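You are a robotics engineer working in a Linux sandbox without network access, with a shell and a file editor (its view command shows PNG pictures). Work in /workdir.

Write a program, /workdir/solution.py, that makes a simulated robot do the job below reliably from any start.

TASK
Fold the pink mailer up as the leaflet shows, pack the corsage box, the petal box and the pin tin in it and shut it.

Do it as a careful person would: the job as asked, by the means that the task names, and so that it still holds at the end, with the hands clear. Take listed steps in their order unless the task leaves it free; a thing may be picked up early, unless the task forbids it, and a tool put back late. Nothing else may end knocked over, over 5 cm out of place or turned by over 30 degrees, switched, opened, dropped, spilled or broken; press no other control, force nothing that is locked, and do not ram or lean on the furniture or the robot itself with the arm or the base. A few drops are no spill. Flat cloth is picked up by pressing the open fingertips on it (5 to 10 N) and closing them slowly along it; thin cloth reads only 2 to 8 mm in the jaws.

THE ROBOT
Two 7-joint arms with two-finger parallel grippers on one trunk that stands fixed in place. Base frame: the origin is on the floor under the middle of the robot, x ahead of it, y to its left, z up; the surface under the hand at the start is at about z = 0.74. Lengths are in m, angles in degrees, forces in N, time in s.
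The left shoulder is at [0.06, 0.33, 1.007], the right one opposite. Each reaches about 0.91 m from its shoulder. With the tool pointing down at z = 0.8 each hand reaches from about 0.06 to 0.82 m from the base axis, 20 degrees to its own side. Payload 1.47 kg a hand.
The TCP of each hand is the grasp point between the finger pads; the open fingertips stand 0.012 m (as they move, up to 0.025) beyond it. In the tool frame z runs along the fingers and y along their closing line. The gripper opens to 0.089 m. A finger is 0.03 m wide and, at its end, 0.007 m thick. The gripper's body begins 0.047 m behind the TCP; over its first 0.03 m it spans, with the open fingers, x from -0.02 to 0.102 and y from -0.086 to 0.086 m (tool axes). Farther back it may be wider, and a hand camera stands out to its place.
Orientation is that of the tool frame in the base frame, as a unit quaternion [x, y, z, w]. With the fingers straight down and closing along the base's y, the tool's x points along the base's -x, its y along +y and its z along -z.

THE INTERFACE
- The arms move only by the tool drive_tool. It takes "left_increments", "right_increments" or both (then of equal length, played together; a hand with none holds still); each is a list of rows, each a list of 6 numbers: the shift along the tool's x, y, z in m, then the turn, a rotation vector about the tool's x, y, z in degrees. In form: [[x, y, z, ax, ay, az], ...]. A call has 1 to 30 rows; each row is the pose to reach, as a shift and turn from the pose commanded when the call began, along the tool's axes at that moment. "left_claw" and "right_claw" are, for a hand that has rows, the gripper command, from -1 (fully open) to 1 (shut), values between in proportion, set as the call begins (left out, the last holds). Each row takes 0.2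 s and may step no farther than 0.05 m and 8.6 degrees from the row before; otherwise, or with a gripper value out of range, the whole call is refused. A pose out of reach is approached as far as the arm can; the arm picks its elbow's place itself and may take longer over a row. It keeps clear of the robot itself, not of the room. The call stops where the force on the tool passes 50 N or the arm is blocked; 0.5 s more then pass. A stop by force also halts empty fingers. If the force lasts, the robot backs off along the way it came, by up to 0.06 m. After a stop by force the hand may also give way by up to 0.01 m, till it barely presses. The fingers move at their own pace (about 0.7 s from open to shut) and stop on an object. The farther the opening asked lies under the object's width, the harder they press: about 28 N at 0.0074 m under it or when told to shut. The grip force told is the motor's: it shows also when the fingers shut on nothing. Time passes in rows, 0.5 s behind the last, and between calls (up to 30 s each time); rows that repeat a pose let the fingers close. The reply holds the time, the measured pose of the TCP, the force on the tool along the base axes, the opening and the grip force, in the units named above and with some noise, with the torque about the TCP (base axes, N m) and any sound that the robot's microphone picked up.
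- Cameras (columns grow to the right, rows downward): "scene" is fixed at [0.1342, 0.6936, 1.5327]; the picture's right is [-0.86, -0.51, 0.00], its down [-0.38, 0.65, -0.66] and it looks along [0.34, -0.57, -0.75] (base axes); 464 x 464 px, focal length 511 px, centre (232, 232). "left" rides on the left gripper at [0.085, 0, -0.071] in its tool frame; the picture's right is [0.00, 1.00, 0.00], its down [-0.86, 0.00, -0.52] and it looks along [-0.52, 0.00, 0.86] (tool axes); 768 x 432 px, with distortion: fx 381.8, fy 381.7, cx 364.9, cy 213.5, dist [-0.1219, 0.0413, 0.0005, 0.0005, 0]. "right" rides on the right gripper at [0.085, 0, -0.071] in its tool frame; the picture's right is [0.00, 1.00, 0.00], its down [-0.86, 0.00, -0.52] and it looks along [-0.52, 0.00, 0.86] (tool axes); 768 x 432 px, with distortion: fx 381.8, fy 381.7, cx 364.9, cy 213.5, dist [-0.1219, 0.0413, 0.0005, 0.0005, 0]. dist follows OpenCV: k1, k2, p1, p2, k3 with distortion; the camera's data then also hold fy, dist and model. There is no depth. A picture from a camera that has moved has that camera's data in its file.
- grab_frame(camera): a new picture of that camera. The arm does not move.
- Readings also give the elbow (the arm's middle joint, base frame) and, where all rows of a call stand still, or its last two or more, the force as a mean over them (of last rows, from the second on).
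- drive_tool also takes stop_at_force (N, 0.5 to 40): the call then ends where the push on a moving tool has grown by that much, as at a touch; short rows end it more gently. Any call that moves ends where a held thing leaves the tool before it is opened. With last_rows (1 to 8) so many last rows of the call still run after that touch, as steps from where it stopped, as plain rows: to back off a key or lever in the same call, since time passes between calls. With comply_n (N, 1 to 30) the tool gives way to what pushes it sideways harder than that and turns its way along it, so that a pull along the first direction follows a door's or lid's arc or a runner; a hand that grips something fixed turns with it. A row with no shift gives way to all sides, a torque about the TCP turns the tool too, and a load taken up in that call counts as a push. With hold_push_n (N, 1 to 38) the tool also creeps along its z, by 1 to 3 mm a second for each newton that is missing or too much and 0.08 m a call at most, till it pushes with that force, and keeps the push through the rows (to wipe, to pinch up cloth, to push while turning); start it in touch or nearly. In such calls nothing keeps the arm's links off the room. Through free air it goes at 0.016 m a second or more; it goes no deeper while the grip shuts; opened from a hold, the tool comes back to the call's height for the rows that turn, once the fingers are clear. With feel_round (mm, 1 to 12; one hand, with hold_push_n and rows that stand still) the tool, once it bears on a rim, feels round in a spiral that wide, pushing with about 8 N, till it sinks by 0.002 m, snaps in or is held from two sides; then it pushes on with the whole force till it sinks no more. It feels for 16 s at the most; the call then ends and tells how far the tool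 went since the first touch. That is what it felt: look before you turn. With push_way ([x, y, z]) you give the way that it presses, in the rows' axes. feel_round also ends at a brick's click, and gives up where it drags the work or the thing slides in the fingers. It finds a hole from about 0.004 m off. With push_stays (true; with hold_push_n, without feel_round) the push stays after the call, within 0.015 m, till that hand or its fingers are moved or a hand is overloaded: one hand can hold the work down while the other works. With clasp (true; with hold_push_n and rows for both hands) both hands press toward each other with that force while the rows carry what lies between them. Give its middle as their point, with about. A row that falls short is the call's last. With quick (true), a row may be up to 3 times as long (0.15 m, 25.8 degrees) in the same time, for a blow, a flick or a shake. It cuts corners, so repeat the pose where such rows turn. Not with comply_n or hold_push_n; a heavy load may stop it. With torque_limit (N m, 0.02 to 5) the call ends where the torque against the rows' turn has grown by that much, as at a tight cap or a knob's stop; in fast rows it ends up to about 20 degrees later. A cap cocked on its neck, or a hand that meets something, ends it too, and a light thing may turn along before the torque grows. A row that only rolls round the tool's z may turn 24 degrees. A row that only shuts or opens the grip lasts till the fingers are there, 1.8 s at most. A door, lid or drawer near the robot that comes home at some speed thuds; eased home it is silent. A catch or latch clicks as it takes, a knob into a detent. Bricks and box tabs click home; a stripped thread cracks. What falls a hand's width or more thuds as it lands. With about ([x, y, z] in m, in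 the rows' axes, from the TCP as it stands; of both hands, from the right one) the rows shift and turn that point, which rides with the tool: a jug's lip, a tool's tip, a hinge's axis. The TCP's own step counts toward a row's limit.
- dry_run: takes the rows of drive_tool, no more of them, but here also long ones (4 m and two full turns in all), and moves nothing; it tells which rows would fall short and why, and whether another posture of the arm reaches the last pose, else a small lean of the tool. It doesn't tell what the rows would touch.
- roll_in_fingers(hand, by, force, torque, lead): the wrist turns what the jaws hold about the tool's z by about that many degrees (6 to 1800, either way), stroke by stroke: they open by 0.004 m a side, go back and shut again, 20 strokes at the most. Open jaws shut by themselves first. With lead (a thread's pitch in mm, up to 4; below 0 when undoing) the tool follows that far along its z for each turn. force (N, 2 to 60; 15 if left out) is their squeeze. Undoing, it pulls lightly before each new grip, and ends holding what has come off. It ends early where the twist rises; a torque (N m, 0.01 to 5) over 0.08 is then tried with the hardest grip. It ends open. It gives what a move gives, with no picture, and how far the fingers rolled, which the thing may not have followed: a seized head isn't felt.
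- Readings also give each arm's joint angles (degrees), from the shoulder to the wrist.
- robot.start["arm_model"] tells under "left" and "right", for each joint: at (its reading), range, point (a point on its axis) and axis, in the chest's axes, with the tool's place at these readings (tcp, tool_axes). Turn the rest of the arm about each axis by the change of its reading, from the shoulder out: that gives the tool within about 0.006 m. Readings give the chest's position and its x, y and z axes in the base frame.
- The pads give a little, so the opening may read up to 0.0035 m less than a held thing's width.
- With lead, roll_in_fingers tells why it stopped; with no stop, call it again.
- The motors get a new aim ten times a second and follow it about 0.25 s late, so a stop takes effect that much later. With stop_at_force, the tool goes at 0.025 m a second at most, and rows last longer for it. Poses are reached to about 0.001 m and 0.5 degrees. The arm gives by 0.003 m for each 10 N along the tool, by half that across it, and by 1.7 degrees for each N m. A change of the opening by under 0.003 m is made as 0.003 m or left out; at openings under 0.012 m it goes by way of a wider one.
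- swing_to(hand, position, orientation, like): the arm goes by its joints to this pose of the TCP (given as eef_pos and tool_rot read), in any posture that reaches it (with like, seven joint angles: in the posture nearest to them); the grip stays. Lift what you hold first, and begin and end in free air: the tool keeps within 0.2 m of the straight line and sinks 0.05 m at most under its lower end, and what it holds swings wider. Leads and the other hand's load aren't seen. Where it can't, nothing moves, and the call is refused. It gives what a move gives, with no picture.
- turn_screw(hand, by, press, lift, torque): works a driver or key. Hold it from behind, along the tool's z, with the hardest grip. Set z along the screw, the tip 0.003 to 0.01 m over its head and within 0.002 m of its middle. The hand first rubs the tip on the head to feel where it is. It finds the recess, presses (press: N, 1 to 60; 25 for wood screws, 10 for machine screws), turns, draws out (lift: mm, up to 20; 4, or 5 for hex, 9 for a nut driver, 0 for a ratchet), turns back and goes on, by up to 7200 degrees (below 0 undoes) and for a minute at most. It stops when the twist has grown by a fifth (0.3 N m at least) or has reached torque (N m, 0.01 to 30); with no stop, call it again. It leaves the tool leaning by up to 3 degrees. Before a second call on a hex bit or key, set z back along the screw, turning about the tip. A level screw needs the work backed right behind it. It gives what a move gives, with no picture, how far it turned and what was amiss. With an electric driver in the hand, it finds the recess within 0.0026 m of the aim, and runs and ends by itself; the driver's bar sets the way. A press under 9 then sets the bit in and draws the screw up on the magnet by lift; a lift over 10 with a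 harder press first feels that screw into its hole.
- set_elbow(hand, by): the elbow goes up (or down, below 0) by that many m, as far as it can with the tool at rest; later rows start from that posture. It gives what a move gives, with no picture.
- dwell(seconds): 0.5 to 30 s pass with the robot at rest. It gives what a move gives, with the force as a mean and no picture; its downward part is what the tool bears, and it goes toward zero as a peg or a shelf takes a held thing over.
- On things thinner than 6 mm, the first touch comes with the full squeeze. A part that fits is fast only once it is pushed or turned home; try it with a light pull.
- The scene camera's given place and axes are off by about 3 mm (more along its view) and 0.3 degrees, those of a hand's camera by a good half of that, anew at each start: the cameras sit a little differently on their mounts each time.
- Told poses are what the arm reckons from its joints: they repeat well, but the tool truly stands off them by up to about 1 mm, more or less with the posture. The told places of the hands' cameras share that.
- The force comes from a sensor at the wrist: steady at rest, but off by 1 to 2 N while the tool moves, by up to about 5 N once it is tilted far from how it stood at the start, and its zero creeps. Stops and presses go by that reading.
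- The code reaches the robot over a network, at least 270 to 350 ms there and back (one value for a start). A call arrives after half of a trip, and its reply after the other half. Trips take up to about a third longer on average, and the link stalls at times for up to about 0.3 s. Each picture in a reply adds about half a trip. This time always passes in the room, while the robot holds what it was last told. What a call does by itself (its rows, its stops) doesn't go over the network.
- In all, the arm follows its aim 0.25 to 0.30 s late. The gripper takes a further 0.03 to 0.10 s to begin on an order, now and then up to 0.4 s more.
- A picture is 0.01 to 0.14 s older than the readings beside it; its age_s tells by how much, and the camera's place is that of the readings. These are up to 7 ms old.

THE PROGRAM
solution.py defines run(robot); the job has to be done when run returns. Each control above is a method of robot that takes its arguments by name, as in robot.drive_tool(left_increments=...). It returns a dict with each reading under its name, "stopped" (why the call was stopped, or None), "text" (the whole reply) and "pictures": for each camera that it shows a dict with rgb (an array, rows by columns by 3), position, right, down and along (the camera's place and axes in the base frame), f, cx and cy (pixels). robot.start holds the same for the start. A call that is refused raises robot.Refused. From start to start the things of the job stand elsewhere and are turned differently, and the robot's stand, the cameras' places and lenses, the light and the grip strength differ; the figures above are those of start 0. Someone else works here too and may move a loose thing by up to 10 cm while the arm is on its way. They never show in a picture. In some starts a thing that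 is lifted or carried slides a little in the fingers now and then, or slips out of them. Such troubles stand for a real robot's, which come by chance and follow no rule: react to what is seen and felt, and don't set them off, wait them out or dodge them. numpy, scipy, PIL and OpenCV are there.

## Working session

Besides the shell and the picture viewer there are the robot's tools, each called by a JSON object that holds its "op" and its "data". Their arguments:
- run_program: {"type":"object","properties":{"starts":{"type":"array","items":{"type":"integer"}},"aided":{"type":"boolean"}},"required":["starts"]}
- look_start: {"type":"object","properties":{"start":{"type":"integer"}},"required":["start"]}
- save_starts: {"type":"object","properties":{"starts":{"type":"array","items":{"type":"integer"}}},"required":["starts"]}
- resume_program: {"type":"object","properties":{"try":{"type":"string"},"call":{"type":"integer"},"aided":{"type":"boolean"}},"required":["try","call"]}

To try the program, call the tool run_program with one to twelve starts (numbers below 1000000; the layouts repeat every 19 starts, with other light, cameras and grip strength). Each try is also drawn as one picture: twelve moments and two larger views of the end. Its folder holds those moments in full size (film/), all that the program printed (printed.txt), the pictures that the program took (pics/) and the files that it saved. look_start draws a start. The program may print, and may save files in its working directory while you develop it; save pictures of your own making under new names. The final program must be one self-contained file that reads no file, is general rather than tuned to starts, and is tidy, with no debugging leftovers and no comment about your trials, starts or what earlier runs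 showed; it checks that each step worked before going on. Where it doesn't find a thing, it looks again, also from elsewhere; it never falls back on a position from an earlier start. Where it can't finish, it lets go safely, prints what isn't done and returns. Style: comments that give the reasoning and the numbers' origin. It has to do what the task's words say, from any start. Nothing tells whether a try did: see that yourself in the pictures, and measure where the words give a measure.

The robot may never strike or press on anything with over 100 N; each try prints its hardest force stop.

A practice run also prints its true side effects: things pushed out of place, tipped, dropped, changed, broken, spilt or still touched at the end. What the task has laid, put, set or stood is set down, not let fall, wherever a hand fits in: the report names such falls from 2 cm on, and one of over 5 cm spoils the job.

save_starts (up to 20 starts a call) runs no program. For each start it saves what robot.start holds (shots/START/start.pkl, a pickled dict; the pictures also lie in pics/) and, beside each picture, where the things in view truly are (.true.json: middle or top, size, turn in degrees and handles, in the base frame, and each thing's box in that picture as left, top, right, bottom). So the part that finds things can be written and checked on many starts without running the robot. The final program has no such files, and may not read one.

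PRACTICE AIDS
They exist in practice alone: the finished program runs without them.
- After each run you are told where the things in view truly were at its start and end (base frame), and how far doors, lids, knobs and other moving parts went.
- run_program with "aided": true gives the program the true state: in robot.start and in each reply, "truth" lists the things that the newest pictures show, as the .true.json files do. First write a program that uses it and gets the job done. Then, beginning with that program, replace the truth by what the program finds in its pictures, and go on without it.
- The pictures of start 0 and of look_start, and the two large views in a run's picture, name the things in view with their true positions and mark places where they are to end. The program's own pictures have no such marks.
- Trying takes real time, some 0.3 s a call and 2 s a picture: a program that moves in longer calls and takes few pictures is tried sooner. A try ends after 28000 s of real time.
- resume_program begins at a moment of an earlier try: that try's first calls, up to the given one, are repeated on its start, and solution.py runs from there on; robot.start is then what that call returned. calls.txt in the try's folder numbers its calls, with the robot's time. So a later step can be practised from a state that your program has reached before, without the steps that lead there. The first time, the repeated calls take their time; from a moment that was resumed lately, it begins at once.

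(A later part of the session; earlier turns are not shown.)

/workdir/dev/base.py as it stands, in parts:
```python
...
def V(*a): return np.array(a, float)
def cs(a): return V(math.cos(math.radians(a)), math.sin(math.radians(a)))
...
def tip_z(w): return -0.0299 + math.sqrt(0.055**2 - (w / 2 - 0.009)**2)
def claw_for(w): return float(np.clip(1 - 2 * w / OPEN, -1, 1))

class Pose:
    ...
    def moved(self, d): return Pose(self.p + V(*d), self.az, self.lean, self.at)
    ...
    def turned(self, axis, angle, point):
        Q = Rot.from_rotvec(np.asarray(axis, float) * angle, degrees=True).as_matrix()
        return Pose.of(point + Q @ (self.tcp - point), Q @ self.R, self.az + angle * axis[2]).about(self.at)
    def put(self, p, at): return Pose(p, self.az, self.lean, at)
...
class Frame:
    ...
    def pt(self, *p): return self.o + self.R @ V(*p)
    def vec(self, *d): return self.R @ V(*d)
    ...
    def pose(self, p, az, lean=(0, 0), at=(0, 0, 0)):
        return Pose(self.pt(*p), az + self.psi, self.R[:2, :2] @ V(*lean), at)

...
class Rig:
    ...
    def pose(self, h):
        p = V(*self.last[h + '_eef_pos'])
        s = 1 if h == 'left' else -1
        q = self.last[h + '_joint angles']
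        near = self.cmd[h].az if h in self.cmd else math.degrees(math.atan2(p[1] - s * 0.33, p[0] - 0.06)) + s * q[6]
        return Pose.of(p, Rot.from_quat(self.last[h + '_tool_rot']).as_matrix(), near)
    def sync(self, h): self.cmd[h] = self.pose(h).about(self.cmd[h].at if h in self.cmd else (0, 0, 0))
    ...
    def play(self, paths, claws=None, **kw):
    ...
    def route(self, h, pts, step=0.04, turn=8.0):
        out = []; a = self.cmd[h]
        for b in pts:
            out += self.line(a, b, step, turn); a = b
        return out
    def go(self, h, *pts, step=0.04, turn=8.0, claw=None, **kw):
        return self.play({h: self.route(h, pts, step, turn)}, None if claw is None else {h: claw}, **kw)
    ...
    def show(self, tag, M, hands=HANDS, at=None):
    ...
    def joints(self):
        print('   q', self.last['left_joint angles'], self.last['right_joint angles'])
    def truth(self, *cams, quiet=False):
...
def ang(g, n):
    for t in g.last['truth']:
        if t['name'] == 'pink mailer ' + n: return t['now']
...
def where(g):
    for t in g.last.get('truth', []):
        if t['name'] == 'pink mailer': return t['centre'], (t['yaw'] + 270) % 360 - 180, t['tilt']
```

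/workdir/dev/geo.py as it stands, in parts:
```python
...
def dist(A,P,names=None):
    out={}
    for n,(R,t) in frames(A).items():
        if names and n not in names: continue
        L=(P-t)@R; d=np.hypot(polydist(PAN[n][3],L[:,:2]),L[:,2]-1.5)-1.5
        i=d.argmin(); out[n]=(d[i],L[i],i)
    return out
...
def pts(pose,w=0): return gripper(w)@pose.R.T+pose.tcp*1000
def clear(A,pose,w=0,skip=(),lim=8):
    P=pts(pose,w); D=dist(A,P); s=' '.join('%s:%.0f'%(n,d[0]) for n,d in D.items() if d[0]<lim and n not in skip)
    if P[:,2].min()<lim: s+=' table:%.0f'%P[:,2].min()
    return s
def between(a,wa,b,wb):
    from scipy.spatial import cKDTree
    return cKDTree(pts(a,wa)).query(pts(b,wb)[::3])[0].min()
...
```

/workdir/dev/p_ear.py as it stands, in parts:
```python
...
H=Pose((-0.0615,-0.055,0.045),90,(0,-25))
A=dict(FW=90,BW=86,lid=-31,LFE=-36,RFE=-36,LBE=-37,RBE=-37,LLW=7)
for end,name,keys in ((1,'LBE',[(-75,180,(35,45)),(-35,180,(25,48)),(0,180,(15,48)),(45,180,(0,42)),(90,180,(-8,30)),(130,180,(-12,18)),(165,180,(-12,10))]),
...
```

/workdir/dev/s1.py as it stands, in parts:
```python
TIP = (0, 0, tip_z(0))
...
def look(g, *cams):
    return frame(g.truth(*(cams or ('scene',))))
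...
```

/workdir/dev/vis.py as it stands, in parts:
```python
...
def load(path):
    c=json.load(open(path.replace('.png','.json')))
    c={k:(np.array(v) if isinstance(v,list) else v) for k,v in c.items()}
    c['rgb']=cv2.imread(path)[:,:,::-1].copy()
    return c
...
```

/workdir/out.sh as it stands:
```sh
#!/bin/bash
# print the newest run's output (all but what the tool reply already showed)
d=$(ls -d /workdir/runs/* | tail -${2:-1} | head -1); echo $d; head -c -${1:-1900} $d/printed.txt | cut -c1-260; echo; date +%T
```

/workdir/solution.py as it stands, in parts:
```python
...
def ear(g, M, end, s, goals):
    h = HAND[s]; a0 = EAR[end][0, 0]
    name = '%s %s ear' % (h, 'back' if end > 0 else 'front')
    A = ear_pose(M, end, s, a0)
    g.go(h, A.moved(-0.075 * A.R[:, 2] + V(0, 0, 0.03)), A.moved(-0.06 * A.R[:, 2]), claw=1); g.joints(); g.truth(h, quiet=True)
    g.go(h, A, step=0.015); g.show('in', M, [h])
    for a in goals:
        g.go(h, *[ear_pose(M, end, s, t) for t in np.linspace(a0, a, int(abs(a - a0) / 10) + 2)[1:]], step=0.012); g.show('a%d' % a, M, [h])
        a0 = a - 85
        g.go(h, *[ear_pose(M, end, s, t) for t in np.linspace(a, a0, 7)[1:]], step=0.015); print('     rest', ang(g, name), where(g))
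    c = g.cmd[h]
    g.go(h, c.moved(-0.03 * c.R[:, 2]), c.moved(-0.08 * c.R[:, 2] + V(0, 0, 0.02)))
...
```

View /workdir/runs/021_start0/film.png

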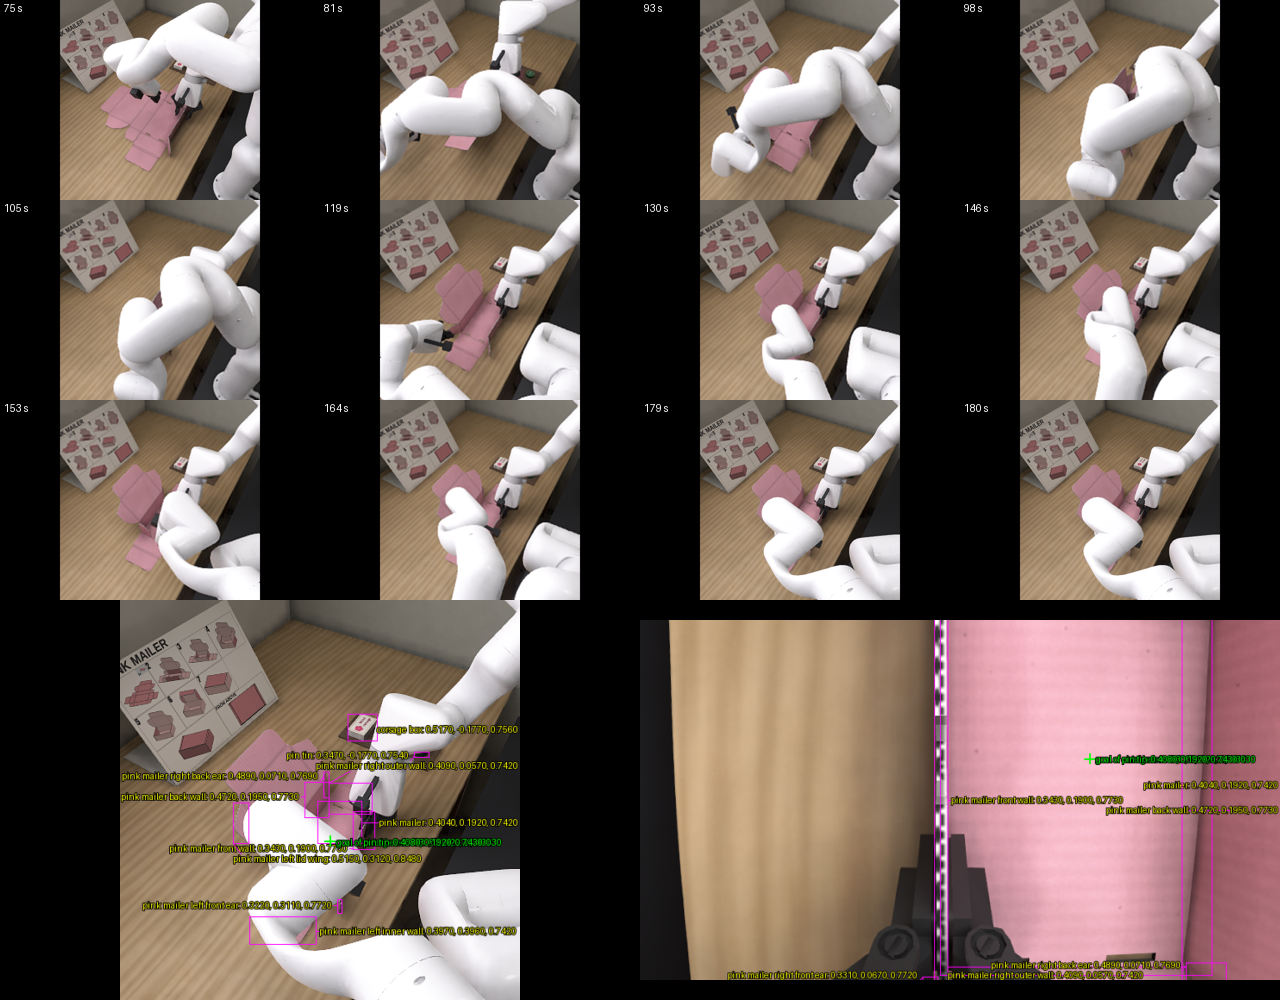

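```bash
cd /workdir && python3 -c "
import pickle
s=pickle.load(open('shots/0/start.pkl','rb'))
import pprint; pprint.pprint(s['arm_model'],width=200,compact=True)
" | cut -c1-200 | head -40; cat runs/021_start0/calls.txt | sed -n 53,70p
```

```text
{'left': {'at': [37.69, -21.89, -15.75, 123.78, -5.96, 77.45, -155.67],
          'axis': [[0.0, 0.0, -1.0], [0.6113, 0.7914, 0.0], [0.2951, -0.2279, -0.9279], [0.3891, 0.9156, -0.1012], [-0.8894, 0.402, 0.2176], [0.4119, 0.9112, 0.0002], [0.0002, -0.0003, 1.0]],
          'point': [[0.06, 0.33, 0.0], [0.06, 0.33, 0.0], [-0.0265, 0.3968, 0.2719], [0.0194, 0.3794, 0.2907], [0.3426, 0.2421, 0.2914], [0.3426, 0.2421, 0.2914], [0.4118, 0.2108, 0.1944]],
          'range': [[-175.0, 175.0], [-116.0, 118.0], [-175.0, 175.0], [-3.0, 181.0], [-175.0, 175.0], [-95.0, 178.0], [-175.0, 175.0]],
          'slides': [False, False, False, False, False, False, False],
          'tcp': [0.4118, 0.2109, 0.0446],
          'tool_axes': [[-1.0, 0.0, 0.0002], [0.0, 1.0, 0.0003], [-0.0002, 0.0003, -1.0]]},
 'right': {'at': [-51.97, 41.02, 85.17, 95.78, -41.27, 82.46, -141.81],
           'axis': [[0.0, 0.0, 1.0], [0.7877, 0.6161, 0.0], [0.4043, -0.5169, 0.7545], [-0.3969, 0.6441, 0.6539], [0.7791, 0.613, -0.131], [-0.6184, 0.7859, 0.0001], [0.0001, 0.0002, -1.0]],
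           'point': [[0.06, -0.33, 0.0], [0.06, -0.33, 0.0], [0.1785, -0.4815, 0.2211], [0.2217, -0.4519, 0.2182], [0.5262, -0.2774, 0.2311], [0.5262, -0.2774, 0.2311], [0.5859, -0.2303, 0.1341]],
           'range': [[-175.0, 175.0], [-116.0, 118.0], [-175.0, 175.0], [-3.0, 181.0], [-175.0, 175.0], [-95.0, 178.0], [-175.0, 175.0]],
           'slides': [False, False, False, False, False, False, False],
           'tcp': [0.5859, -0.2303, -0.0157],
           'tool_axes': [[-1.0, 0.0, -0.0001], [0.0, 1.0, 0.0002], [0.0001, 0.0002, -1.0]]}}
53 114.1 s grab_frame
54 119.2 s drive_tool
55 120.4 s drive_tool
56 122.4 s drive_tool
57 122.8 s grab_frame
58 125.0 s drive_tool
59 129.9 s drive_tool
60 132.1 s drive_tool
61 135.2 s drive_tool
62 137.5 s drive_tool
63 140.4 s drive_tool
64 142.6 s drive_tool
65 145.6 s drive_tool
66 147.7 s drive_tool
67 149.6 s drive_tool
68 151.7 s drive_tool
69 153.1 s drive_tool
70 153.5 s grab_frame
```

```bash
cd /workdir
cd dev && sed -i 's/BW=86,lid=-31/BW=80,lid=-33/; s/,180,/,AZ,/g; s/^H=/AZ=float(sys.argv[1]); H=/' p_ear.py && python3 p_ear.py -140 && python3 p_ear.py -120 | grep -v "^   [io]"
```

```text
LBE
   in LBE:2 LLW:3 table:3
   in LBE:6 LLW:3 table:14
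   in LBE:11 LLW:12
   in 
   -75 ->  -37 None LLW:3 table:3 holder 179
   -55 ->  -27 rho 56 z 44 LLW:12 table:3 holder 180
   -35 ->  -18 rho 58 z 41  table:3 holder 178
   -15 ->   -5 rho 44 z 26  table:3 holder 171
     5 ->   12 rho 36 z 23 LOW:13 LLW:5 table:4 holder 161
    25 ->   30 rho 41 z 21 LOW:5 LWT:11 LLW:11 table:5 holder 144
    45 ->   50 rho 37 z 26 LOW:3 LWT:14 table:6 holder 126
    65 ->   68 rho 41 z 24 LOW:5 table:8 holder 106
    85 ->   87 rho 46 z 22 LOW:7 table:10 holder 84
   105 ->  105 rho 50 z 21 floor:11 LOW:8 table:11 holder 61
   125 ->  125 rho 49 z 33 floor:10 LOW:10 table:13 holder 37
   145 ->  142 rho 31 z 32 floor:11 table:14 holder 20
   165 ->  161 rho 28 z 18 floor:11 BW:10 table:14 holder 16
   out floor:11 BW:10 table:14
   out BW:13
   out 
   out 
LFE
   in  table:12
   in 
   in 
   in 
   -65 ->  -36 None  table:12 holder 53
   -45 ->  -36 None  table:12 holder 64
   -25 ->  -23 rho 34 z 20  table:12 holder 72
    -5 ->   -4 rho 40 z 20  table:12 holder 78
    15 ->   16 rho 39 z 32 LOW:12 table:13 holder 88
    35 ->   38 rho 45 z 31 LOW:10 table:13 holder 97
    55 ->   61 rho 27 z 33 LOW:9 table:12 holder 89
    75 ->   77 rho 25 z 21 LOW:8 table:11 holder 78
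    95 ->   97 rho 30 z 21 LOW:8 table:11 holder 65
   115 ->  116 rho 35 z 21 floor:10 LBE:9 LOW:8 table:11 holder 46
   135 ->  136 rho 40 z 21 floor:8 LBE:13 LOW:9 table:11 holder 26
   155 ->  157 rho 34 z 20 floor:9 FW:14 table:12 holder 10
   165 ->  166 rho 37 z 20 floor:9 FW:9 table:12 holder 3
   out floor:9 FW:9 table:12
   out FW:9
   out FW:9
   out 
LBE
   -75 ->  -37 None lid:5 LLW:-1 table:3 holder 182
   -55 ->  -33 rho 57 z 40 LLW:-1 table:3 holder 182
   -35 ->  -15 rho 36 z 31 LLW:7 table:4 holder 178
   -15 ->    0 rho 41 z 31  table:4 holder 170
     5 ->   14 rho 32 z 26 LOW:9 LWT:15 table:4 holder 159
    25 ->   32 rho 37 z 24 LOW:2 LWT:12 LLW:10 table:5 holder 143
    45 ->   49 rho 42 z 23 LOW:2 LWT:14 table:5 holder 123
    65 ->   69 rho 36 z 25 LOW:4 table:7 holder 96
    85 ->   87 rho 41 z 24 LOW:5 table:8 holder 71
   105 ->  105 rho 45 z 22 floor:12 LOW:7 table:10 holder 46
   125 ->  124 rho 49 z 21 floor:8 LOW:8 table:11 holder 22
   145 ->  144 rho 48 z 33 floor:9 table:12 holder 7
   165 ->  162 rho 29 z 31 floor:11 BW:8 lid:11 table:14 holder 8
LFE
   -65 ->  -36 None  table:13 holder 45
   -45 ->  -36 None  table:13 holder 58
   -25 ->  -24 rho 40 z 19  table:13 holder 70
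    -5 ->   -3 rho 39 z 32  table:14 holder 79
    15 ->   19 rho 45 z 31 LOW:11 table:14 holder 72
    35 ->   42 rho 28 z 33 LOW:9 table:12 holder 67
    55 ->   57 rho 25 z 21 LOW:8 table:11 holder 63
    75 ->   77 rho 30 z 22 LOW:7 table:10 holder 55
    95 ->   96 rho 35 z 22 LOW:7 table:10 holder 44
   115 ->  116 rho 41 z 21 floor:10 LBE:7 LOW:8 table:11 holder 26
   135 ->  137 rho 34 z 20 floor:8 LBE:4 LOW:9 table:11 holder 8
   155 ->  156 rho 39 z 20 floor:9 FW:9 LBE:12 table:12 holder 2
   165 ->  166 rho 42 z 20 floor:9 FW:8 table:12 holder 1
```

```bash
cd /workdir/dev && sed -i 's/H=Pose.*/H=Pose((-0.0615,-0.056,0.052),90,(0,-35))/; s/z=0.016/z=0.018/; s/(-75,AZ,(35,45)),(-35,AZ,(25,48))/(-85,AZ,(40,42)),(-45,AZ,(30,48))/' p_ear.py && cat >> p_ear.py <<'EOF'
print('holder', clear(dict(FW=90,RFE=-36),H,3,[],15), '|', clear(dict(FW=90,RFE=90,ROW=90,RWT=90,RIW=90),H,3,[],15), '|', clear(dict(FW=90,RFE=90,ROW=48,RWT=3),H,3,[],15), '|', clear(dict(FW=90,RFE=90,ROW=48,RWT=3),H,40,[],15))
EOF
python3 p_ear.py -145
```

```text
LBE
   in LBE:6 LLW:1 table:5
   in LBE:13 LLW:1
   in LLW:11
   in 
   -85 ->  -37 None LLW:1 table:5 holder 188
   -65 ->  -35 rho 52 z 44 LLW:8 table:4 holder 197
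   -45 ->  -25 rho 56 z 42  table:5 holder 199
   -25 ->  -12 rho 42 z 28  table:5 holder 193
    -5 ->    3 rho 34 z 25 LLW:7 table:6 holder 186
    15 ->   21 rho 39 z 23 LOW:11 LLW:7 table:7 holder 174
    35 ->   40 rho 35 z 28 LOW:5 LWT:14 LLW:14 table:8 holder 159
    55 ->   59 rho 40 z 26 LOW:7 table:10 holder 143
    75 ->   77 rho 45 z 25 LOW:8 table:11 holder 124
    95 ->   96 rho 49 z 23 floor:15 LOW:10 table:13 holder 102
   115 ->  115 rho 52 z 22 floor:12 LOW:11 table:14 holder 79
   135 ->  132 rho 31 z 34 floor:13 holder 58
   155 ->  151 rho 27 z 20 floor:13 BW:14 holder 46
   165 ->  161 rho 29 z 21 floor:12 BW:10 holder 41
   out floor:12 BW:10
   out BW:14
   out 
   out 
LFE
   in  table:14
   in 
   in 
   in 
   -65 ->  -36 None  table:14 holder 73
   -45 ->  -36 None  table:14 holder 85
   -25 ->  -23 rho 33 z 22  table:14 holder 94
    -5 ->   -4 rho 38 z 22  table:14 holder 101
    15 ->   16 rho 44 z 21 LOW:14 holder 110
    35 ->   38 rho 44 z 34 LOW:13 holder 119
    55 ->   61 rho 26 z 35 LOW:11 table:14 holder 116
    75 ->   78 rho 31 z 35 LOW:11 table:14 holder 107
    95 ->   97 rho 28 z 23 LOW:10 table:13 holder 95
   115 ->  117 rho 34 z 23 floor:12 LBE:10 LOW:10 table:13 holder 76
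   135 ->  136 rho 39 z 23 floor:10 LBE:13 LOW:11 table:13 holder 56
   155 ->  157 rho 32 z 22 floor:11 FW:14 table:14 holder 38
   165 ->  166 rho 35 z 22 floor:11 FW:9 table:14 holder 31
   out floor:11 FW:9 table:14
   out FW:9
   out FW:9
   out 
holder FW:-0 RFE:8 | FW:-0 RFE:8 ROW:8 RWT:8 RIW:10 | FW:-0 RFE:8 | FW:8 RFE:8
```

```bash
cd /workdir && cat > dev/s2.py <<'EOF'
HAND = {1: 'left', -1: 'right'}
LIKE = {1: [-10, 0, 10, 120, 0, 70], -1: [-30, 10, 80, 110, -10, 70]}
def swing(g, s, P):
    h = HAND[s]; head = math.degrees(math.atan2(P.tcp[1] - s * 0.33, P.tcp[0] - 0.06))
    g.last = g.r.swing_to(hand=h, position=[float(x) for x in P.tcp], orientation=[float(x) for x in Rot.from_matrix(P.R).as_quat()], like=LIKE[s] + [s * (P.az - head)])
    g.cmd[h] = P; g.sync(h); g.joints()
def hold_pose(M, s): return M.pose((-0.0615, 0.056 * s, 0.052), -90 * s, (0, 35 * s))
def take_front(g, M, s):
    h = HAND[s]; P = hold_pose(M, s)
    up = P.moved((0, 0, 0.042))
    g.go(h, up.moved((0, 0, 0.04)), up, claw=claw_for(0.04))
    g.go(h, P, step=0.012)
    g.play({h: [P]}, {h: 1}); g.show('take', M, [h])
    return P
def let_front(g, M, s):
    h = HAND[s]; P = g.cmd[h]
    g.play({h: [P] * 3 + g.route(h, [P.moved((0, 0, 0.09))])}, {h: claw_for(0.03)})
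EAR = {1: np.array([(-85, 40, 42), (-45, 30, 48), (0, 15, 48), (45, 0, 42), (90, -8, 30), (130, -12, 18), (165, -12, 10)], float),
       -1: np.array([(-65, -15, 0), (0, -15, 5), (45, -10, 20), (90, 0, 22), (130, 8, 16), (165, 12, 10)], float)}
def ear_pose(M, end, s, a):
    K = EAR[end]; c, sn = cs(a)
    P = M.pose((0, 0, 0), -145 * s, (np.interp(a, K[:, 0], K[:, 1]), s * np.interp(a, K[:, 0], K[:, 2])), TIP)
    u, n = M.vec(-end * sn, s * c, 0), M.vec(-end * c, -s * sn, 0)
    h = 0.015 * abs(n @ P.R[:, 0]) + 0.006 * abs(n @ P.R[:, 1]) + 0.0015
    return P.put(M.pt(end * 0.0615, s * 0.0999, 0.019) + 0.036 * u - h * n, TIP)
def ear(g, M, end, s, goals):
    h = HAND[s]; a0 = EAR[end][0, 0]
    name = '%s %s ear' % (h, 'back' if end > 0 else 'front')
    A = ear_pose(M, end, s, a0)
    if end > 0: g.go(h, A.moved(M.vec(0.01, 0.09 * s, 0.07)), A.moved(M.vec(0.01, 0.07 * s, 0.02)), claw=1)
    else: g.go(h, A.moved((0, 0, 0.085)), A.moved((0, 0, 0.06)), claw=1)
    g.joints(); g.truth(h, quiet=True)
    g.go(h, A, step=0.015); g.show('in', M, [h])
    for a in goals:
        g.go(h, *[ear_pose(M, end, s, t) for t in np.linspace(a0, a, int(abs(a - a0) / 10) + 2)[1:]], step=0.012); g.show('a%d' % a, M, [h])
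        a0 = a - 90
        g.go(h, *[ear_pose(M, end, s, t) for t in np.linspace(a, a0, 7)[1:]], step=0.015); print('     rest', ang(g, name), where(g))
    c = g.cmd[h]
    g.go(h, c.moved(-0.02 * c.R[:, 2]), c.moved(-0.02 * c.R[:, 2] + V(0, 0, 0.07)))
def ears(g, M, s):
    ear(g, M, 1, s, (172,))
    ear(g, M, -1, s, (164,))
def flap_pose(M, s, a, rho, lean, w=0.0, x=-0.02):
    """inner finger's outer tip edge on the outside of the flap that stands at angle a"""
    c, sn = cs(a)
    return M.pose((x, s * (0.1032 + rho * c + 0.002 * sn), 0.0015 + rho * sn - 0.002 * c), 0, (-22, s * lean), (0, s * (w / 2 + 0.006), tip_z(w)))
def raise_flap(g, M, s, P):
    h, o = HAND[s], HAND[-s]
    hinge = M.pt(-0.0615, 0, 0.0015); ax = M.vec(0, 1, 0)
    A = flap_pose(M, s, 30, 0.118, 52)
    out = A.moved(M.vec(0, 0.06 * s, 0))
    g.play({h: g.route(h, [out.moved((0, 0, 0.09)), out]), o: g.route(o, [P.moved((0, 0, 0.02)), P.turned(ax, -25, hinge).moved((0, 0, 0.115))], 0.02, 5)}, {h: 1}); g.show('lifted', M); print(where(g)); g.joints()
    g.go(h, A, step=0.02); g.truth(h); g.show('under', M, [h])
    g.go(o, P.moved((0, 0, 0.02)), P.moved((0, 0, -0.004)), step=0.012, turn=4); g.show('down', M); print(where(g))
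    F = lambda a: flap_pose(M, s, a, np.interp(a, (30, 60), (0.118, 0.095)), np.interp(a, (30, 90), (52, 25)))
    g.go(h, *[F(a) for a in range(35, 96, 5)], step=0.012); g.show('up', M); print(where(g))
    g.go(h, *[F(a) for a in range(85, 29, -10)], F(35).moved(M.vec(0, 0.04 * s, 0.0)), F(35).moved(M.vec(0, 0.05 * s, 0.07))); g.show('rest', M, [])
def run(robot):
    g = Rig(robot)
    M = Frame(0.405, 0.193, 2)
    g.go('left', g.cmd['left'].moved((0, 0.04, 0.03)))
    swing(g, 1, M.pose((0.02, 0.22, 0.14), -145, (10, 30)))
    P = g.cmd['right']
    g.go('right', P.moved((0, 0, 0.004)), P.moved((0.04, 0, 0.004)), P.moved((0.04, 0, 0)), step=0.01)
    let_front(g, M, -1)
    M = look(g, 'right'); P = take_front(g, M, -1); g.go('right', P.moved((0, 0, -0.003)))
    ears(g, M, 1)
    g.go('right', P); let_front(g, M, -1)
    g.go('right', M.pose((0.02, -0.2, 0.13), 145, (10, -30))); g.joints()
    M = look(g, 'left', 'scene'); P = take_front(g, M, 1); g.go('left', P.moved((0, 0, -0.003)))
    ears(g, M, -1)
    g.go('right', M.pose((-0.05, -0.2, 0.15), 90, (-10, -30)))
    raise_flap(g, M, -1, P)
    g.truth('scene', 'right', 'left')
EOF
cat dev/base.py dev/s1.py dev/s2.py > solution.py; cd dev; cat > p_flap.py <<'EOF'
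from geo import *
exec(open('s1.py').read()); exec(open('s2.py').read())
M=Frame(0,0,0,0)
for s in (1,-1):
  n='L' if s>0 else 'R'
  A=dict(FW=90,BW=80,lid=-33,LFE=88,RFE=88,LBE=85,RBE=85,LLW=7)
  F = lambda a: flap_pose(M, s, a, np.interp(a, (30, 60), (0.118, 0.095)), np.interp(a, (30, 90), (52, 25)))
  for a in range(30,96,5):
    P=F(a); A[n+'OW']=A.get(n+'OW',25); 
    while min(d[0] for d in dist(A,pts(P),[n+'OW',n+'IW']).values())<0.5: A[n+'OW']+=1
    if a%10==0: print(a,A[n+'OW'],clear(A,P,0,[],20),'min z %.0f'%pts(P)[:,2].min(),'holder %.0f'%between(P,0,hold_pose(M,-s),3))
EOF
python3 p_flap.py
```

```text
30 35 LIW:2 min z 43 holder 233
40 45 LIW:3 min z 57 holder 209
50 54 LIW:2 min z 66 holder 184
60 63 LWT:19 LIW:1 min z 70 holder 160
70 73 LWT:19 LIW:2 min z 78 holder 139
80 82 LWT:18 LIW:1 min z 84 holder 117
90 92 LWT:18 LIW:2 min z 86 holder 95
30 35 RIW:2 min z 43 holder 233
40 45 RIW:3 min z 57 holder 209
50 54 RIW:2 min z 66 holder 184
60 63 RWT:19 RIW:1 min z 70 holder 160
70 73 RWT:19 RIW:2 min z 78 holder 139
80 82 RWT:18 RIW:1 min z 84 holder 117
90 92 RWT:18 RIW:2 min z 86 holder 95
```

{"op": "resume_program", "data": {"try": "020_start0", "call": 53, "aided": true}}

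```text
start 0: the program ran to its end; ended at 223 s after 52 calls; force stops 0; side effects: mailer front is still touched; picture: runs/022_start0/film.png
truly, at the start (base frame, m): pink mailer middle [0.419, 0.2, 0.741], turned -79.0 degrees; corsage box middle [0.517, -0.177, 0.756], turned -90.0 degrees; pink mailer inside top [0.423, 0.201, 0.743], turned -79.0 degrees; petal box middle [0.432, -0.177, 0.755], turned -90.0 degrees; pin tin middle [0.347, -0.177, 0.754], turned -90.0 degrees; order board middle [0.432, -0.177, 0.743], turned -90.0 degrees; pink mailer front wall middle [0.328, 0.183, 0.741], turned to 0.0 degrees (shut 90.0, open 0.0); pink mailer back wall middle [0.511, 0.217, 0.741], turned to -0.0 degrees (shut 90.0, open 0.0); pink mailer left outer wall middle [0.394, 0.333, 0.741], turned to 0.0 degrees (shut 90.0, open 0.0); pink mailer left front ear middle [0.306, 0.309, 0.741], turned to -0.0 degrees (shut 90.0, open 0.0); pink mailer right outer wall middle [0.444, 0.067, 0.741], turned to 0.0 degrees (shut 90.0, open 0.0); pink mailer left back ear middle [0.486, 0.342, 0.741], turned to 0.0 degrees (shut 90.0, open 0.0); pink mailer left wall top middle [0.388, 0.367, 0.741], turned to 0.0 degrees (shut 90.0, open 0.0); pink mailer right front ear middle [0.352, 0.058, 0.741], turned to -0.0 degrees (shut 90.0, open 0.0); pink mailer right back ear middle [0.533, 0.092, 0.741], turned to 0.0 degrees (shut 90.0, open 0.0); pink mailer right wall top middle [0.45, 0.033, 0.741], turned to 0.0 degrees (shut 90.0, open 0.0)
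truly, at the end (base frame, m): pink mailer middle [0.447, 0.194, 0.742], turned -88.0 degrees; corsage box middle [0.517, -0.177, 0.756], turned -90.0 degrees; pink mailer inside top [0.451, 0.194, 0.743], turned -88.0 degrees; petal box middle [0.432, -0.177, 0.755], turned -90.0 degrees; pin tin middle [0.347, -0.177, 0.754], turned -90.0 degrees; pink mailer left front ear middle [0.409, 0.295, 0.772], turned to 83.8 degrees (shut 90.0, open 0.0); pink mailer front wall middle [0.385, 0.191, 0.773], turned to 89.9 degrees (shut 90.0, open 0.0); pink mailer left outer wall middle [0.442, 0.329, 0.742], turned to 0.8 degrees (shut 90.0, open 0.0); pink mailer right inner wall middle [0.453, 0.017, 0.811], turned to 1.4 degrees (shut 90.0, open 0.0); pink mailer left wall top middle [0.441, 0.363, 0.743], turned to -0.0 degrees (shut 90.0, open 0.0); pink mailer back wall middle [0.513, 0.196, 0.774], turned to 81.9 degrees (shut 90.0, open 0.0); pink mailer right wall top middle [0.453, 0.041, 0.787], turned to 1.3 degrees (shut 90.0, open 0.0); pink mailer left back ear middle [0.526, 0.317, 0.77], turned to -42.1 degrees (shut 90.0, open 0.0); pink mailer right front ear middle [0.417, 0.091, 0.772], turned to 86.4 degrees (shut 90.0, open 0.0); pink mailer left inner wall middle [0.439, 0.398, 0.743], turned to -0.0 degrees (shut 90.0, open 0.0); order board middle [0.432, -0.177, 0.743], turned -90.0 degrees
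truly, parts that move: pink mailer front wall turns from 90 (shut) to 0 (open) degrees: 0 at the start, 0 to 92 on the way, 89.9 at the end; pink mailer back wall turns from 90 (shut) to 0 (open) degrees: -0 at the start, -0 to 85.7 on the way, 81.9 at the end; pink mailer left outer wall turns from 90 (shut) to 0 (open) degrees: 0 at the start, 0 to 1 on the way, 0.8 at the end; pink mailer left front ear turns from 90 (shut) to 0 (open) degrees: -0 at the start, -36 to 161 on the way, 83.8 at the end; pink mailer right outer wall turns from 90 (shut) to 0 (open) degrees: 0 at the start, -1.3 to 90.4 on the way, 90.4 at the end; pink mailer left back ear turns from 90 (shut) to 0 (open) degrees: 0 at the start, -105.4 to 0 on the way, -42.1 at the end; pink mailer left wall top turns from 90 (shut) to 0 (open) degrees: 0 at the start, 0 to 0 on the way, -0 at the end; pink mailer right front ear turns from 90 (shut) to 0 (open) degrees: -0 at the start, -36 to 166.6 on the way, 86.4 at the end
, 0)
   q [66.2, -62.6, -77.4, 149.3, -47.7, 57.7, -115.8] [-115.0, -20.4, 139.0, 116.6, 55.1, 59.1, -155.7]
   T ([0.445, 0.192, 0.742], -88.0, 0) BW=83 FW=87 LBE=-52 LFE=84 LLW=7 RBE=-34 RFE=-36 RLW=1
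take       t=171.9 | l p=[-61.3  57.1  51.8] e=[ 0.2  1.1 -0.2] F=[-0.3  0.1  1.2] w=2.8 | BW=83.0 FW=89.7 LFE=83.9 RBE=-34.5 RFE=-35.9 RLW=0.7
   q [80.0, -49.5, -98.7, 157.7, -33.7, 28.5, -74.2] [-150.7, -73.2, 147.6, 47.8, 75.5, 107.8, -146.3]
in         t=178.0 | r p=[ 98.4 -93.7  20.3] e=[0.2 0.1 1.3] F=[ 1.  -0.5  0. ] w=0.0 | BW=85.7 FW=89.7 LFE=83.8 lid=-34.9 RBE=-114.8 RLW=0.5
a172       t=184.9 | r p=[ 41.  -66.   19.6] e=[0.6 0.5 0.6] F=[-0.6  0.7  0. ] w=0.0 | BW=83.8 FW=89.6 LFE=83.8 lid=-34.9 RBE=-60.5 RFE=-35.8 RLW=0.4
     rest -60.4 ([0.447, 0.193, 0.742], 2.0, 0)
   q [80.2, -49.4, -98.7, 157.7, -33.7, 28.4, -74.1] [-45.5, -53.9, 98.6, 123.2, 55.7, 50.8, -123.2]
in         t=193.9 | r p=[-101.4  -99.6   18.7] e=[ 0.1 -0.3 -0.3] F=[ 0.2 -0.   0.2] w=0.0 | BW=83.6 FW=89.6 LBE=-48.7 LFE=83.8 RFE=-35.8
a164       t=199.4 | r p=[-35.2 -69.6  18.5] e=[-0.1  0.4 -0.5] F=[ 0.7 -0.3  0.5] w=0.0 | BW=83.5 FW=89.7 LBE=-48.7 LFE=83.8 RBE=-59.2 RFE=166.6
     rest 86.5 ([0.447, 0.193, 0.742], 2.0, 0)
lifted     t=209.3 | l p=[-82.8  56.8 161.3] e=[ 0.1  0.8 -1. ] F=[ 0.1 -0.3  1.3] w=2.8 | r p=[ -20.2 -265.7   58.7] e=[-0.2  0.7 -0.1] F=[ 0.1 -0.2  0.2] w=0.0 | BW=75.8 FW=42.3 LFE=83.8 RFE=86.4
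([0.441, 0.192, 0.833], 2.0, 23)
   q [42.7, -65.6, -68.0, 175.1, -40.5, 29.5, -76.3] [-46.1, 18.8, 63.9, 148.5, 111.8, 30.8, -96.7]
   T ([0.441, 0.194, 0.833], -88.0, 23) BW=76 FW=42 LFE=84 RBE=-56 RFE=86 ROW=-1
under      t=210.9 | r p=[ -20.  -207.    58.3] e=[ 0.  -0.6 -0.5] F=[-0.2 -3.  -0.2] w=0.0 | BW=75.8 FW=41.7 LFE=83.8 RBE=-56.2 RFE=86.4 ROW=-1.3
down       t=214.6 | l p=[-60.9  56.6  50.7] e=[0.6 0.6 2.7] F=[-0.7 -1.4 10.3] w=3.2 | r p=[ -20.4 -205.9   58.6] e=[-0.4  0.5 -0.2] F=[ 0.2 -0.2 -0.9] w=0.0 | BW=77.2 FW=91.1 LBE=-42.0 LFE=83.8 LOW=1.0 RFE=86.4 RIW=6.6 ROW=26.6 RWT=7.4
([0.447, 0.193, 0.743], 2.0, 2)
up         t=218.2 | l p=[-60.6  57.7  50.6] e=[0.9 1.7 2.6] F=[-1.6  1.  12.5] w=3.2 | r p=[-20.3 -96.9  96.4] e=[-0.3 -0.   0.1] F=[-0.8 -2.5  0.7] w=0.0 | BW=81.7 FW=90.1 LFE=83.8 LOW=0.9 RBE=-58.9 RFE=90.1 RIW=6.0 ROW=90.4 RWT=8.4
([0.447, 0.194, 0.742], 2.0, 1)
rest       t=221.0 | BW=81.8 FW=90.1 LBE=-42.1 LFE=83.8 LOW=0.9 RFE=86.4 RIW=1.4 RWT=1.3
   T ([0.447, 0.194, 0.742], -88.0, 0) BW=82 FW=90 LBE=-42 LFE=84 LOW=1 RFE=86 RIW=1 RWT=1
```

```bash
cd /workdir && ./out.sh
```

```text
/workdir/runs/022_start0
   q [74.3, -72.7, -84.0, 126.4, -40.7, 83.2, -125.7] [-93.0, -27.7, 149.5, 121.9, 69.6, 28.0, -91.6]
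   T ([0.445, 0.193, 0.741], -88.0, 0) BW=83 FW=87 LBE=-34 LFE=-36 LLW=7 LOW=1 lid=-32 RFE=-36 RLW=1
take       t=129.2 | r p=[-61.4 -55.9  52.2] e=[0.1 0.1 0.2] F=[0.  0.1 0.2] w=2.8 | BW=82.2 FW=89.5 LFE=-36.0 LLW=6.8 LOW=0.5 RBE=-34.5 RFE=-35.9
   q [131.9, -86.5, -106.9, 55.0, -29.6, 112.6, -132.9] [-100.6, -28.8, 150.6, 119.9, 86.0, 32.7, -111.3]
in         t=135.0 | l p=[106.4  97.8  33.1] e=[ 8.2  4.  14.1] F=[ 8.2  6.6 19.9] w=0.0 | BW=84.3 FW=92.0 LBE=-105.4 LFE=-36.0 LLW=6.8 LOW=0.4 lid=-33.1 RBE=-34.5 RFE=-35.9
a172       t=141.2 | l p=[40.8 67.  19.8] e=[0.4 0.5 0.8] F=[ 0.5 -0.2  0.8] w=0.0 | BW=83.7 FW=89.7 LBE=-54.4 LFE=-35.9 LLW=6.7 lid=-33.8 RBE=-34.5 RFE=-35.9
     rest -54.4 ([0.446, 0.193, 0.741], 2.0, 0)
   q [55.5, -59.5, -57.5, 172.2, -68.5, 55.0, -87.5] [-100.8, -28.8, 150.7, 120.0, 86.9, 33.0, -112.2]
in         t=149.3 | l p=[-101.5  100.4   19. ] e=[-0.  1. -0.] F=[ 0.3 -0.1  0.7] w=0.0 | BW=83.5 FW=89.8 LBE=-54.3 LFE=-35.9 LLW=6.7 lid=-33.8 RBE=-34.5 RFE=-35.9 RLW=0.7
a164       t=154.8 | l p=[-34.   70.6  19.6] e=[1.1 0.6 0.6] F=[0.1 0.9 0.1] w=0.0 | BW=83.3 FW=89.7 LBE=-53.0 LFE=161.0 LLW=6.7 lid=-33.8 RBE=-34.5 RFE=-35.9 RLW=0.7
     rest 84.0 ([0.446, 0.193, 0.742], 2.0, 0)
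   q [66.2, -62.6, -77.4, 149.3, -47.7, 57.7, -115.8] [-115.0, -20.4, 139.0, 116.6, 55.1, 59.1, -155.7]
   T ([0.445, 0.192, 0.742], -88.0, 0) BW=83 FW=87 LBE=-52 LFE=84 LLW=7 RBE=-34 RFE=-36 RLW=1
take       t=171.9 | l p=[-61.3  57.1  51.8] e=[ 0.2  1.1 -0.2] F=[-0.3  0.1  1.2] w=2.8 | BW=83.0 FW=89.7 LFE=83.9 RBE=-34.5 RFE=-35.9 RLW=0.7
   q [80.0, -49.5, -98.7, 157.7, -33.7, 28.5, -74.2] [-150.7, -73.2, 147.6, 47.8, 75.5, 107.8, -146.3]
in         t=178.0 | r p=[ 98.4 -93.7  20.3] e=[0.2 0.1 1.3] F=[ 1.  -0.5  0. ] w=0.0 | BW=85.7 FW=89.7 LFE=83.8 lid=-34.9 RBE=-114.8 RLW=0.5
a172    

18:03:02
```

View /workdir/runs/022_start0/film.png

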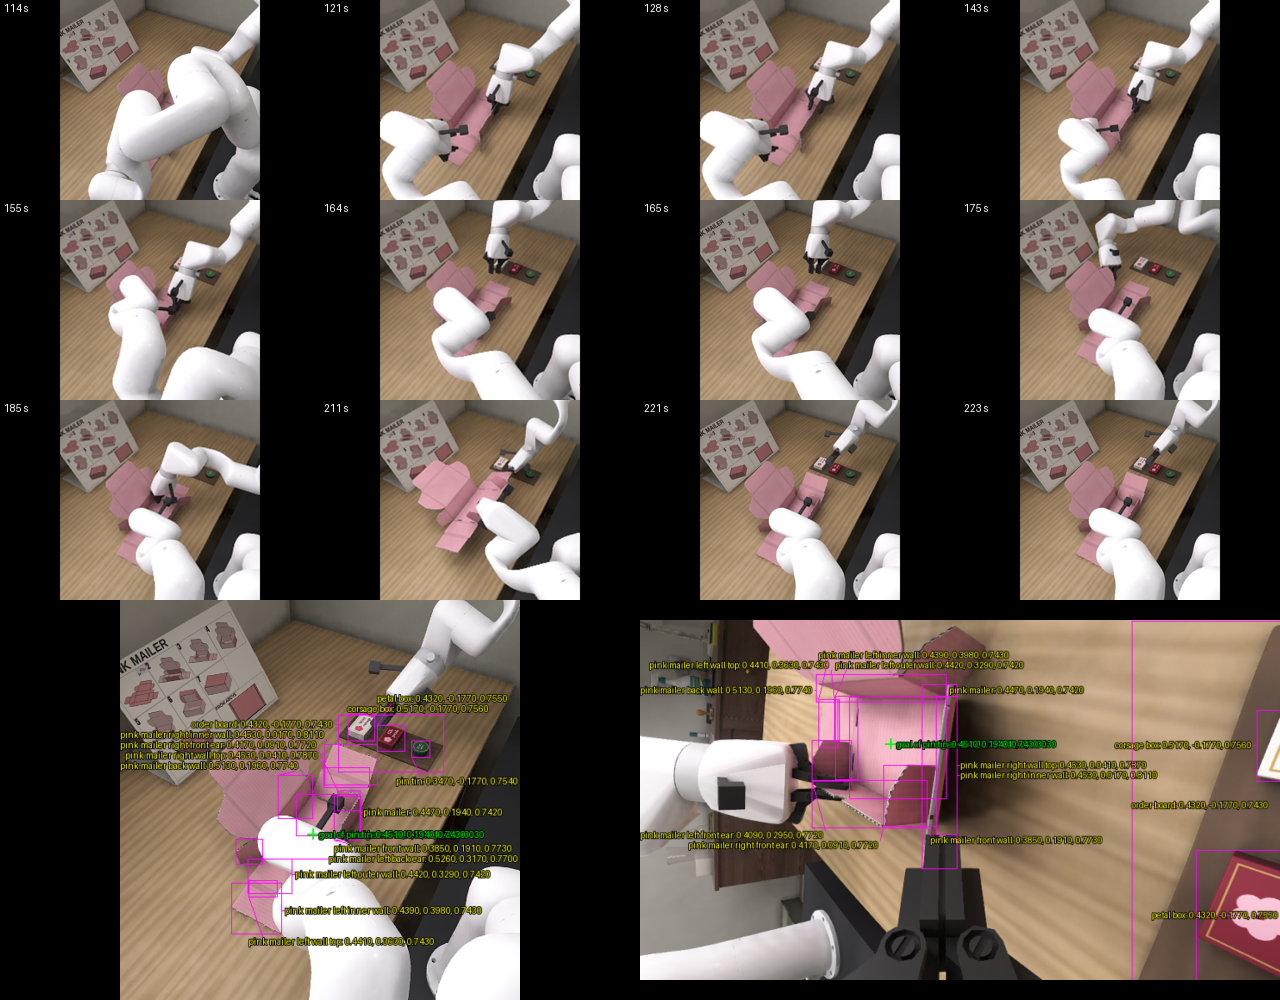

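```bash
cd /workdir && sed -i "s/print('   q', self.last\['left_joint angles'\], self.last\['right_joint angles'\])/print('   q', *[(np.round(self.last[h + '_joint angles']).astype(int).tolist(), np.round(self.last[h + '_elbow'], 2).tolist()) for h in HANDS])/" dev/base.py && cd dev && cat > p_in.py <<'EOF'
from geo import *
exec(open('s1.py').read()); exec(open('s2.py').read())
M=Frame(0,0,0,0)
for bw,lid,e in ((80,-34,-28),(86,-31,-37),(83,-33,-45)):
  A=dict(FW=90,BW=bw,lid=lid,LFE=-36,LBE=e,LLW=0)
  for a0,lean in ((-85,(40,42)),(-75,(42,42)),(-70,(45,40))):
    EAR[1][0]=(a0,*lean); P=ear_pose(M,1,1,a0)
    for d in ((0.055,0.05,0.02),(0.06,0.03,0.02)):
      print(bw,a0,d,' | '.join(clear(A,P.moved(V(*d)*k),0,[],10) for k in (0,.33,.66,1)))
EOF
python3 p_in.py
```

```text
80 -85 (0.055, 0.05, 0.02) LBE:10 LLW:5 table:6 | LLW:1 |  | 
80 -85 (0.06, 0.03, 0.02) LBE:10 LLW:5 table:6 | LLW:-0 |  | 
80 -75 (0.055, 0.05, 0.02) LLW:4 table:5 | LLW:1 |  | 
80 -75 (0.06, 0.03, 0.02) LLW:4 table:5 | LLW:-0 |  | 
80 -70 (0.055, 0.05, 0.02) LLW:-0 table:5 | LLW:3 |  | 
80 -70 (0.06, 0.03, 0.02) LLW:-0 table:5 | LLW:1 |  | 
86 -85 (0.055, 0.05, 0.02) LBE:7 LLW:-1 table:6 | LLW:7 |  | 
86 -85 (0.06, 0.03, 0.02) LBE:7 LLW:-1 table:6 | LLW:0 |  | 
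86 -75 (0.055, 0.05, 0.02) LLW:-1 table:5 |  |  | 
86 -75 (0.06, 0.03, 0.02) LLW:-1 table:5 | LLW:7 |  | 
86 -70 (0.055, 0.05, 0.02) LLW:-1 table:5 |  |  | 
86 -70 (0.06, 0.03, 0.02) LLW:-1 table:5 | LLW:8 |  | 
83 -85 (0.055, 0.05, 0.02) LBE:4 LLW:-1 table:6 | LLW:-0 |  | 
83 -85 (0.06, 0.03, 0.02) LBE:4 LLW:-1 table:6 | LLW:-1 |  | 
83 -75 (0.055, 0.05, 0.02) LBE:3 LLW:-1 table:5 | LBE:6 LLW:6 |  | 
83 -75 (0.06, 0.03, 0.02) LBE:3 LLW:-1 table:5 | LLW:3 |  | 
83 -70 (0.055, 0.05, 0.02) LBE:4 LLW:-1 table:5 | LBE:5 LLW:10 |  | 
83 -70 (0.06, 0.03, 0.02) LBE:4 LLW:-1 table:5 | LLW:7 |  | 
```

```bash
cd /workdir/dev && python3 - <<'EOF'
s=open('s2.py').read()
s=s.replace("np.array([(-85, 40, 42), (-45, 30, 48), (0, 15, 48),","np.array([(-15, 20, 48), (0, 15, 48),")
s=s.replace("""    if end > 0: g.go(h, A.moved(M.vec(0.01, 0.09 * s, 0.07)), A.moved(M.vec(0.01, 0.07 * s, 0.02)), claw=1)
""","""    if end > 0: g.go(h, A.moved(M.vec(0.05, 0.07 * s, 0.07)), A.moved(M.vec(0.052, 0.04 * s, 0.015)), A.moved(M.vec(0.05, 0.006 * s, 0.0)), claw=1)
""")
s=s.replace("P.turned(ax, -25, hinge).moved((0, 0, 0.115))","P.turned(ax, -32, hinge).moved((0, 0, 0.13))")
i=s.index('def run(robot)')
s=s[:i]+'''def roll_flap(g, M, s):
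    h = HAND[s]; w = 0.042; X = -0.015
    Q = lambda y, z, lean, w=w: M.pose((X, s * y, z), 0, (-20, s * lean), (0, s * w / 2, tip_z(w)))
    arc = lambda a, lean: Q(0.1032 + 0.1 * cs(a)[0] + 0.009 * cs(a)[1], 0.0015 + 0.1 * cs(a)[1] - 0.004 * cs(a)[0], lean)
    top = lambda a, lean: Q(0.1 + 0.04 * cs(a)[0] + 0.008 * cs(a)[1], 0.068 + 0.036 * cs(a)[1], lean)
    A = arc(32, 38)
    g.go(h, A.moved(M.vec(0, 0.05 * s, 0.07)), A.moved(M.vec(0, 0.045 * s, 0.0)), claw=claw_for(w)); g.truth(h, quiet=True); g.joints()
    g.go(h, A, *[arc(a, np.interp(a, (32, 90), (38, 20))) for a in (45, 60, 75, 88)], step=0.012); g.show('up', M)
    for a in (120, 150, 180):
        g.go(h, top(a - 15, (195 - a) / 4.5), top(a, (180 - a) / 4.5), step=0.005); g.show('top%d' % a, M)
    g.truth(h)
    y = 0.1055 - w
    for z in (0.055, 0.042, 0.03):
        g.go(h, Q(y, z, 0), step=0.004); g.show('z%d' % (z * 1000), M)
    for w2 in (0.032, 0.022, 0.014, 0):
        P = Q(0.1055 - max(w2, 0.01), 0.028, 0, max(w2, 0.01))
        g.go(h, P, step=0.004); g.play({h: [P]}, {h: claw_for(w2)}); g.show('w%d' % (w2 * 1000), M)
    g.truth(h)
    g.play({h: [P] * 3}, {h: claw_for(0.025)}); g.show('open', M)
    g.go(h, P.moved((0, 0, 0.09))); g.show('off', M, []); print(where(g))
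def run(robot):
    g = Rig(robot)
    M = Frame(0.445, 0.193, 2); P = hold_pose(M, -1)
    g.go('right', P.moved((0, 0, -0.003)))
    ears(g, M, 1)
    g.go('right', P); let_front(g, M, -1)
    g.go('right', M.pose((0.02, -0.2, 0.13), 145, (10, -30))); g.joints()
    M = look(g, 'left', 'scene'); P = take_front(g, M, 1); g.go('left', P.moved((0, 0, -0.003)))
    ears(g, M, -1)
    g.go('right', M.pose((-0.05, -0.2, 0.15), 90, (-10, -30)))
    raise_flap(g, M, -1, P)
    roll_flap(g, M, -1)
    g.truth('scene', 'right', 'left')
'''
open('s2.py','w').write(s)
EOF
cat > p_in.py <<'EOF'
from geo import *
exec(open('s1.py').read()); exec(open('s2.py').read())
M=Frame(0,0,0,0)
for bw,lid,e in ((80,-34,-28),(86,-31,-37),(83,-33,-50)):
  A=dict(FW=90,BW=bw,lid=lid,LFE=-36,LBE=e,LLW=0)
  P=ear_pose(M,1,1,-15)
  print(' | '.join(clear(A,P.moved(d),0,[],10) for d in ((.05,.07,.07),(.052,.04,.015),(.051,.02,.007),(.05,.006,0),(.035,.004,0),(.02,.002,0))))
EOF
python3 p_in.py; cd ..; cat dev/base.py dev/s1.py dev/s2.py > solution.py; sed -n 54,66p runs/022_start0/calls.txt
```

```text
 |  |  |  table:6 |  table:6 | LBE:-1 table:6
 |  |  |  table:6 | LBE:8 table:6 | LBE:-1 table:6
 |  |  |  table:6 | LBE:-1 table:6 | LBE:-1 table:6
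54 115.6 s drive_tool
55 118.9 s swing_to
56 121.1 s drive_tool
57 123.5 s drive_tool
58 123.9 s grab_frame
59 125.8 s drive_tool
60 127.6 s drive_tool
61 129.2 s drive_tool
62 130.3 s drive_tool
63 132.5 s drive_tool
64 132.8 s grab_frame
65 135.0 s drive_tool
66 141.2 s drive_tool
```

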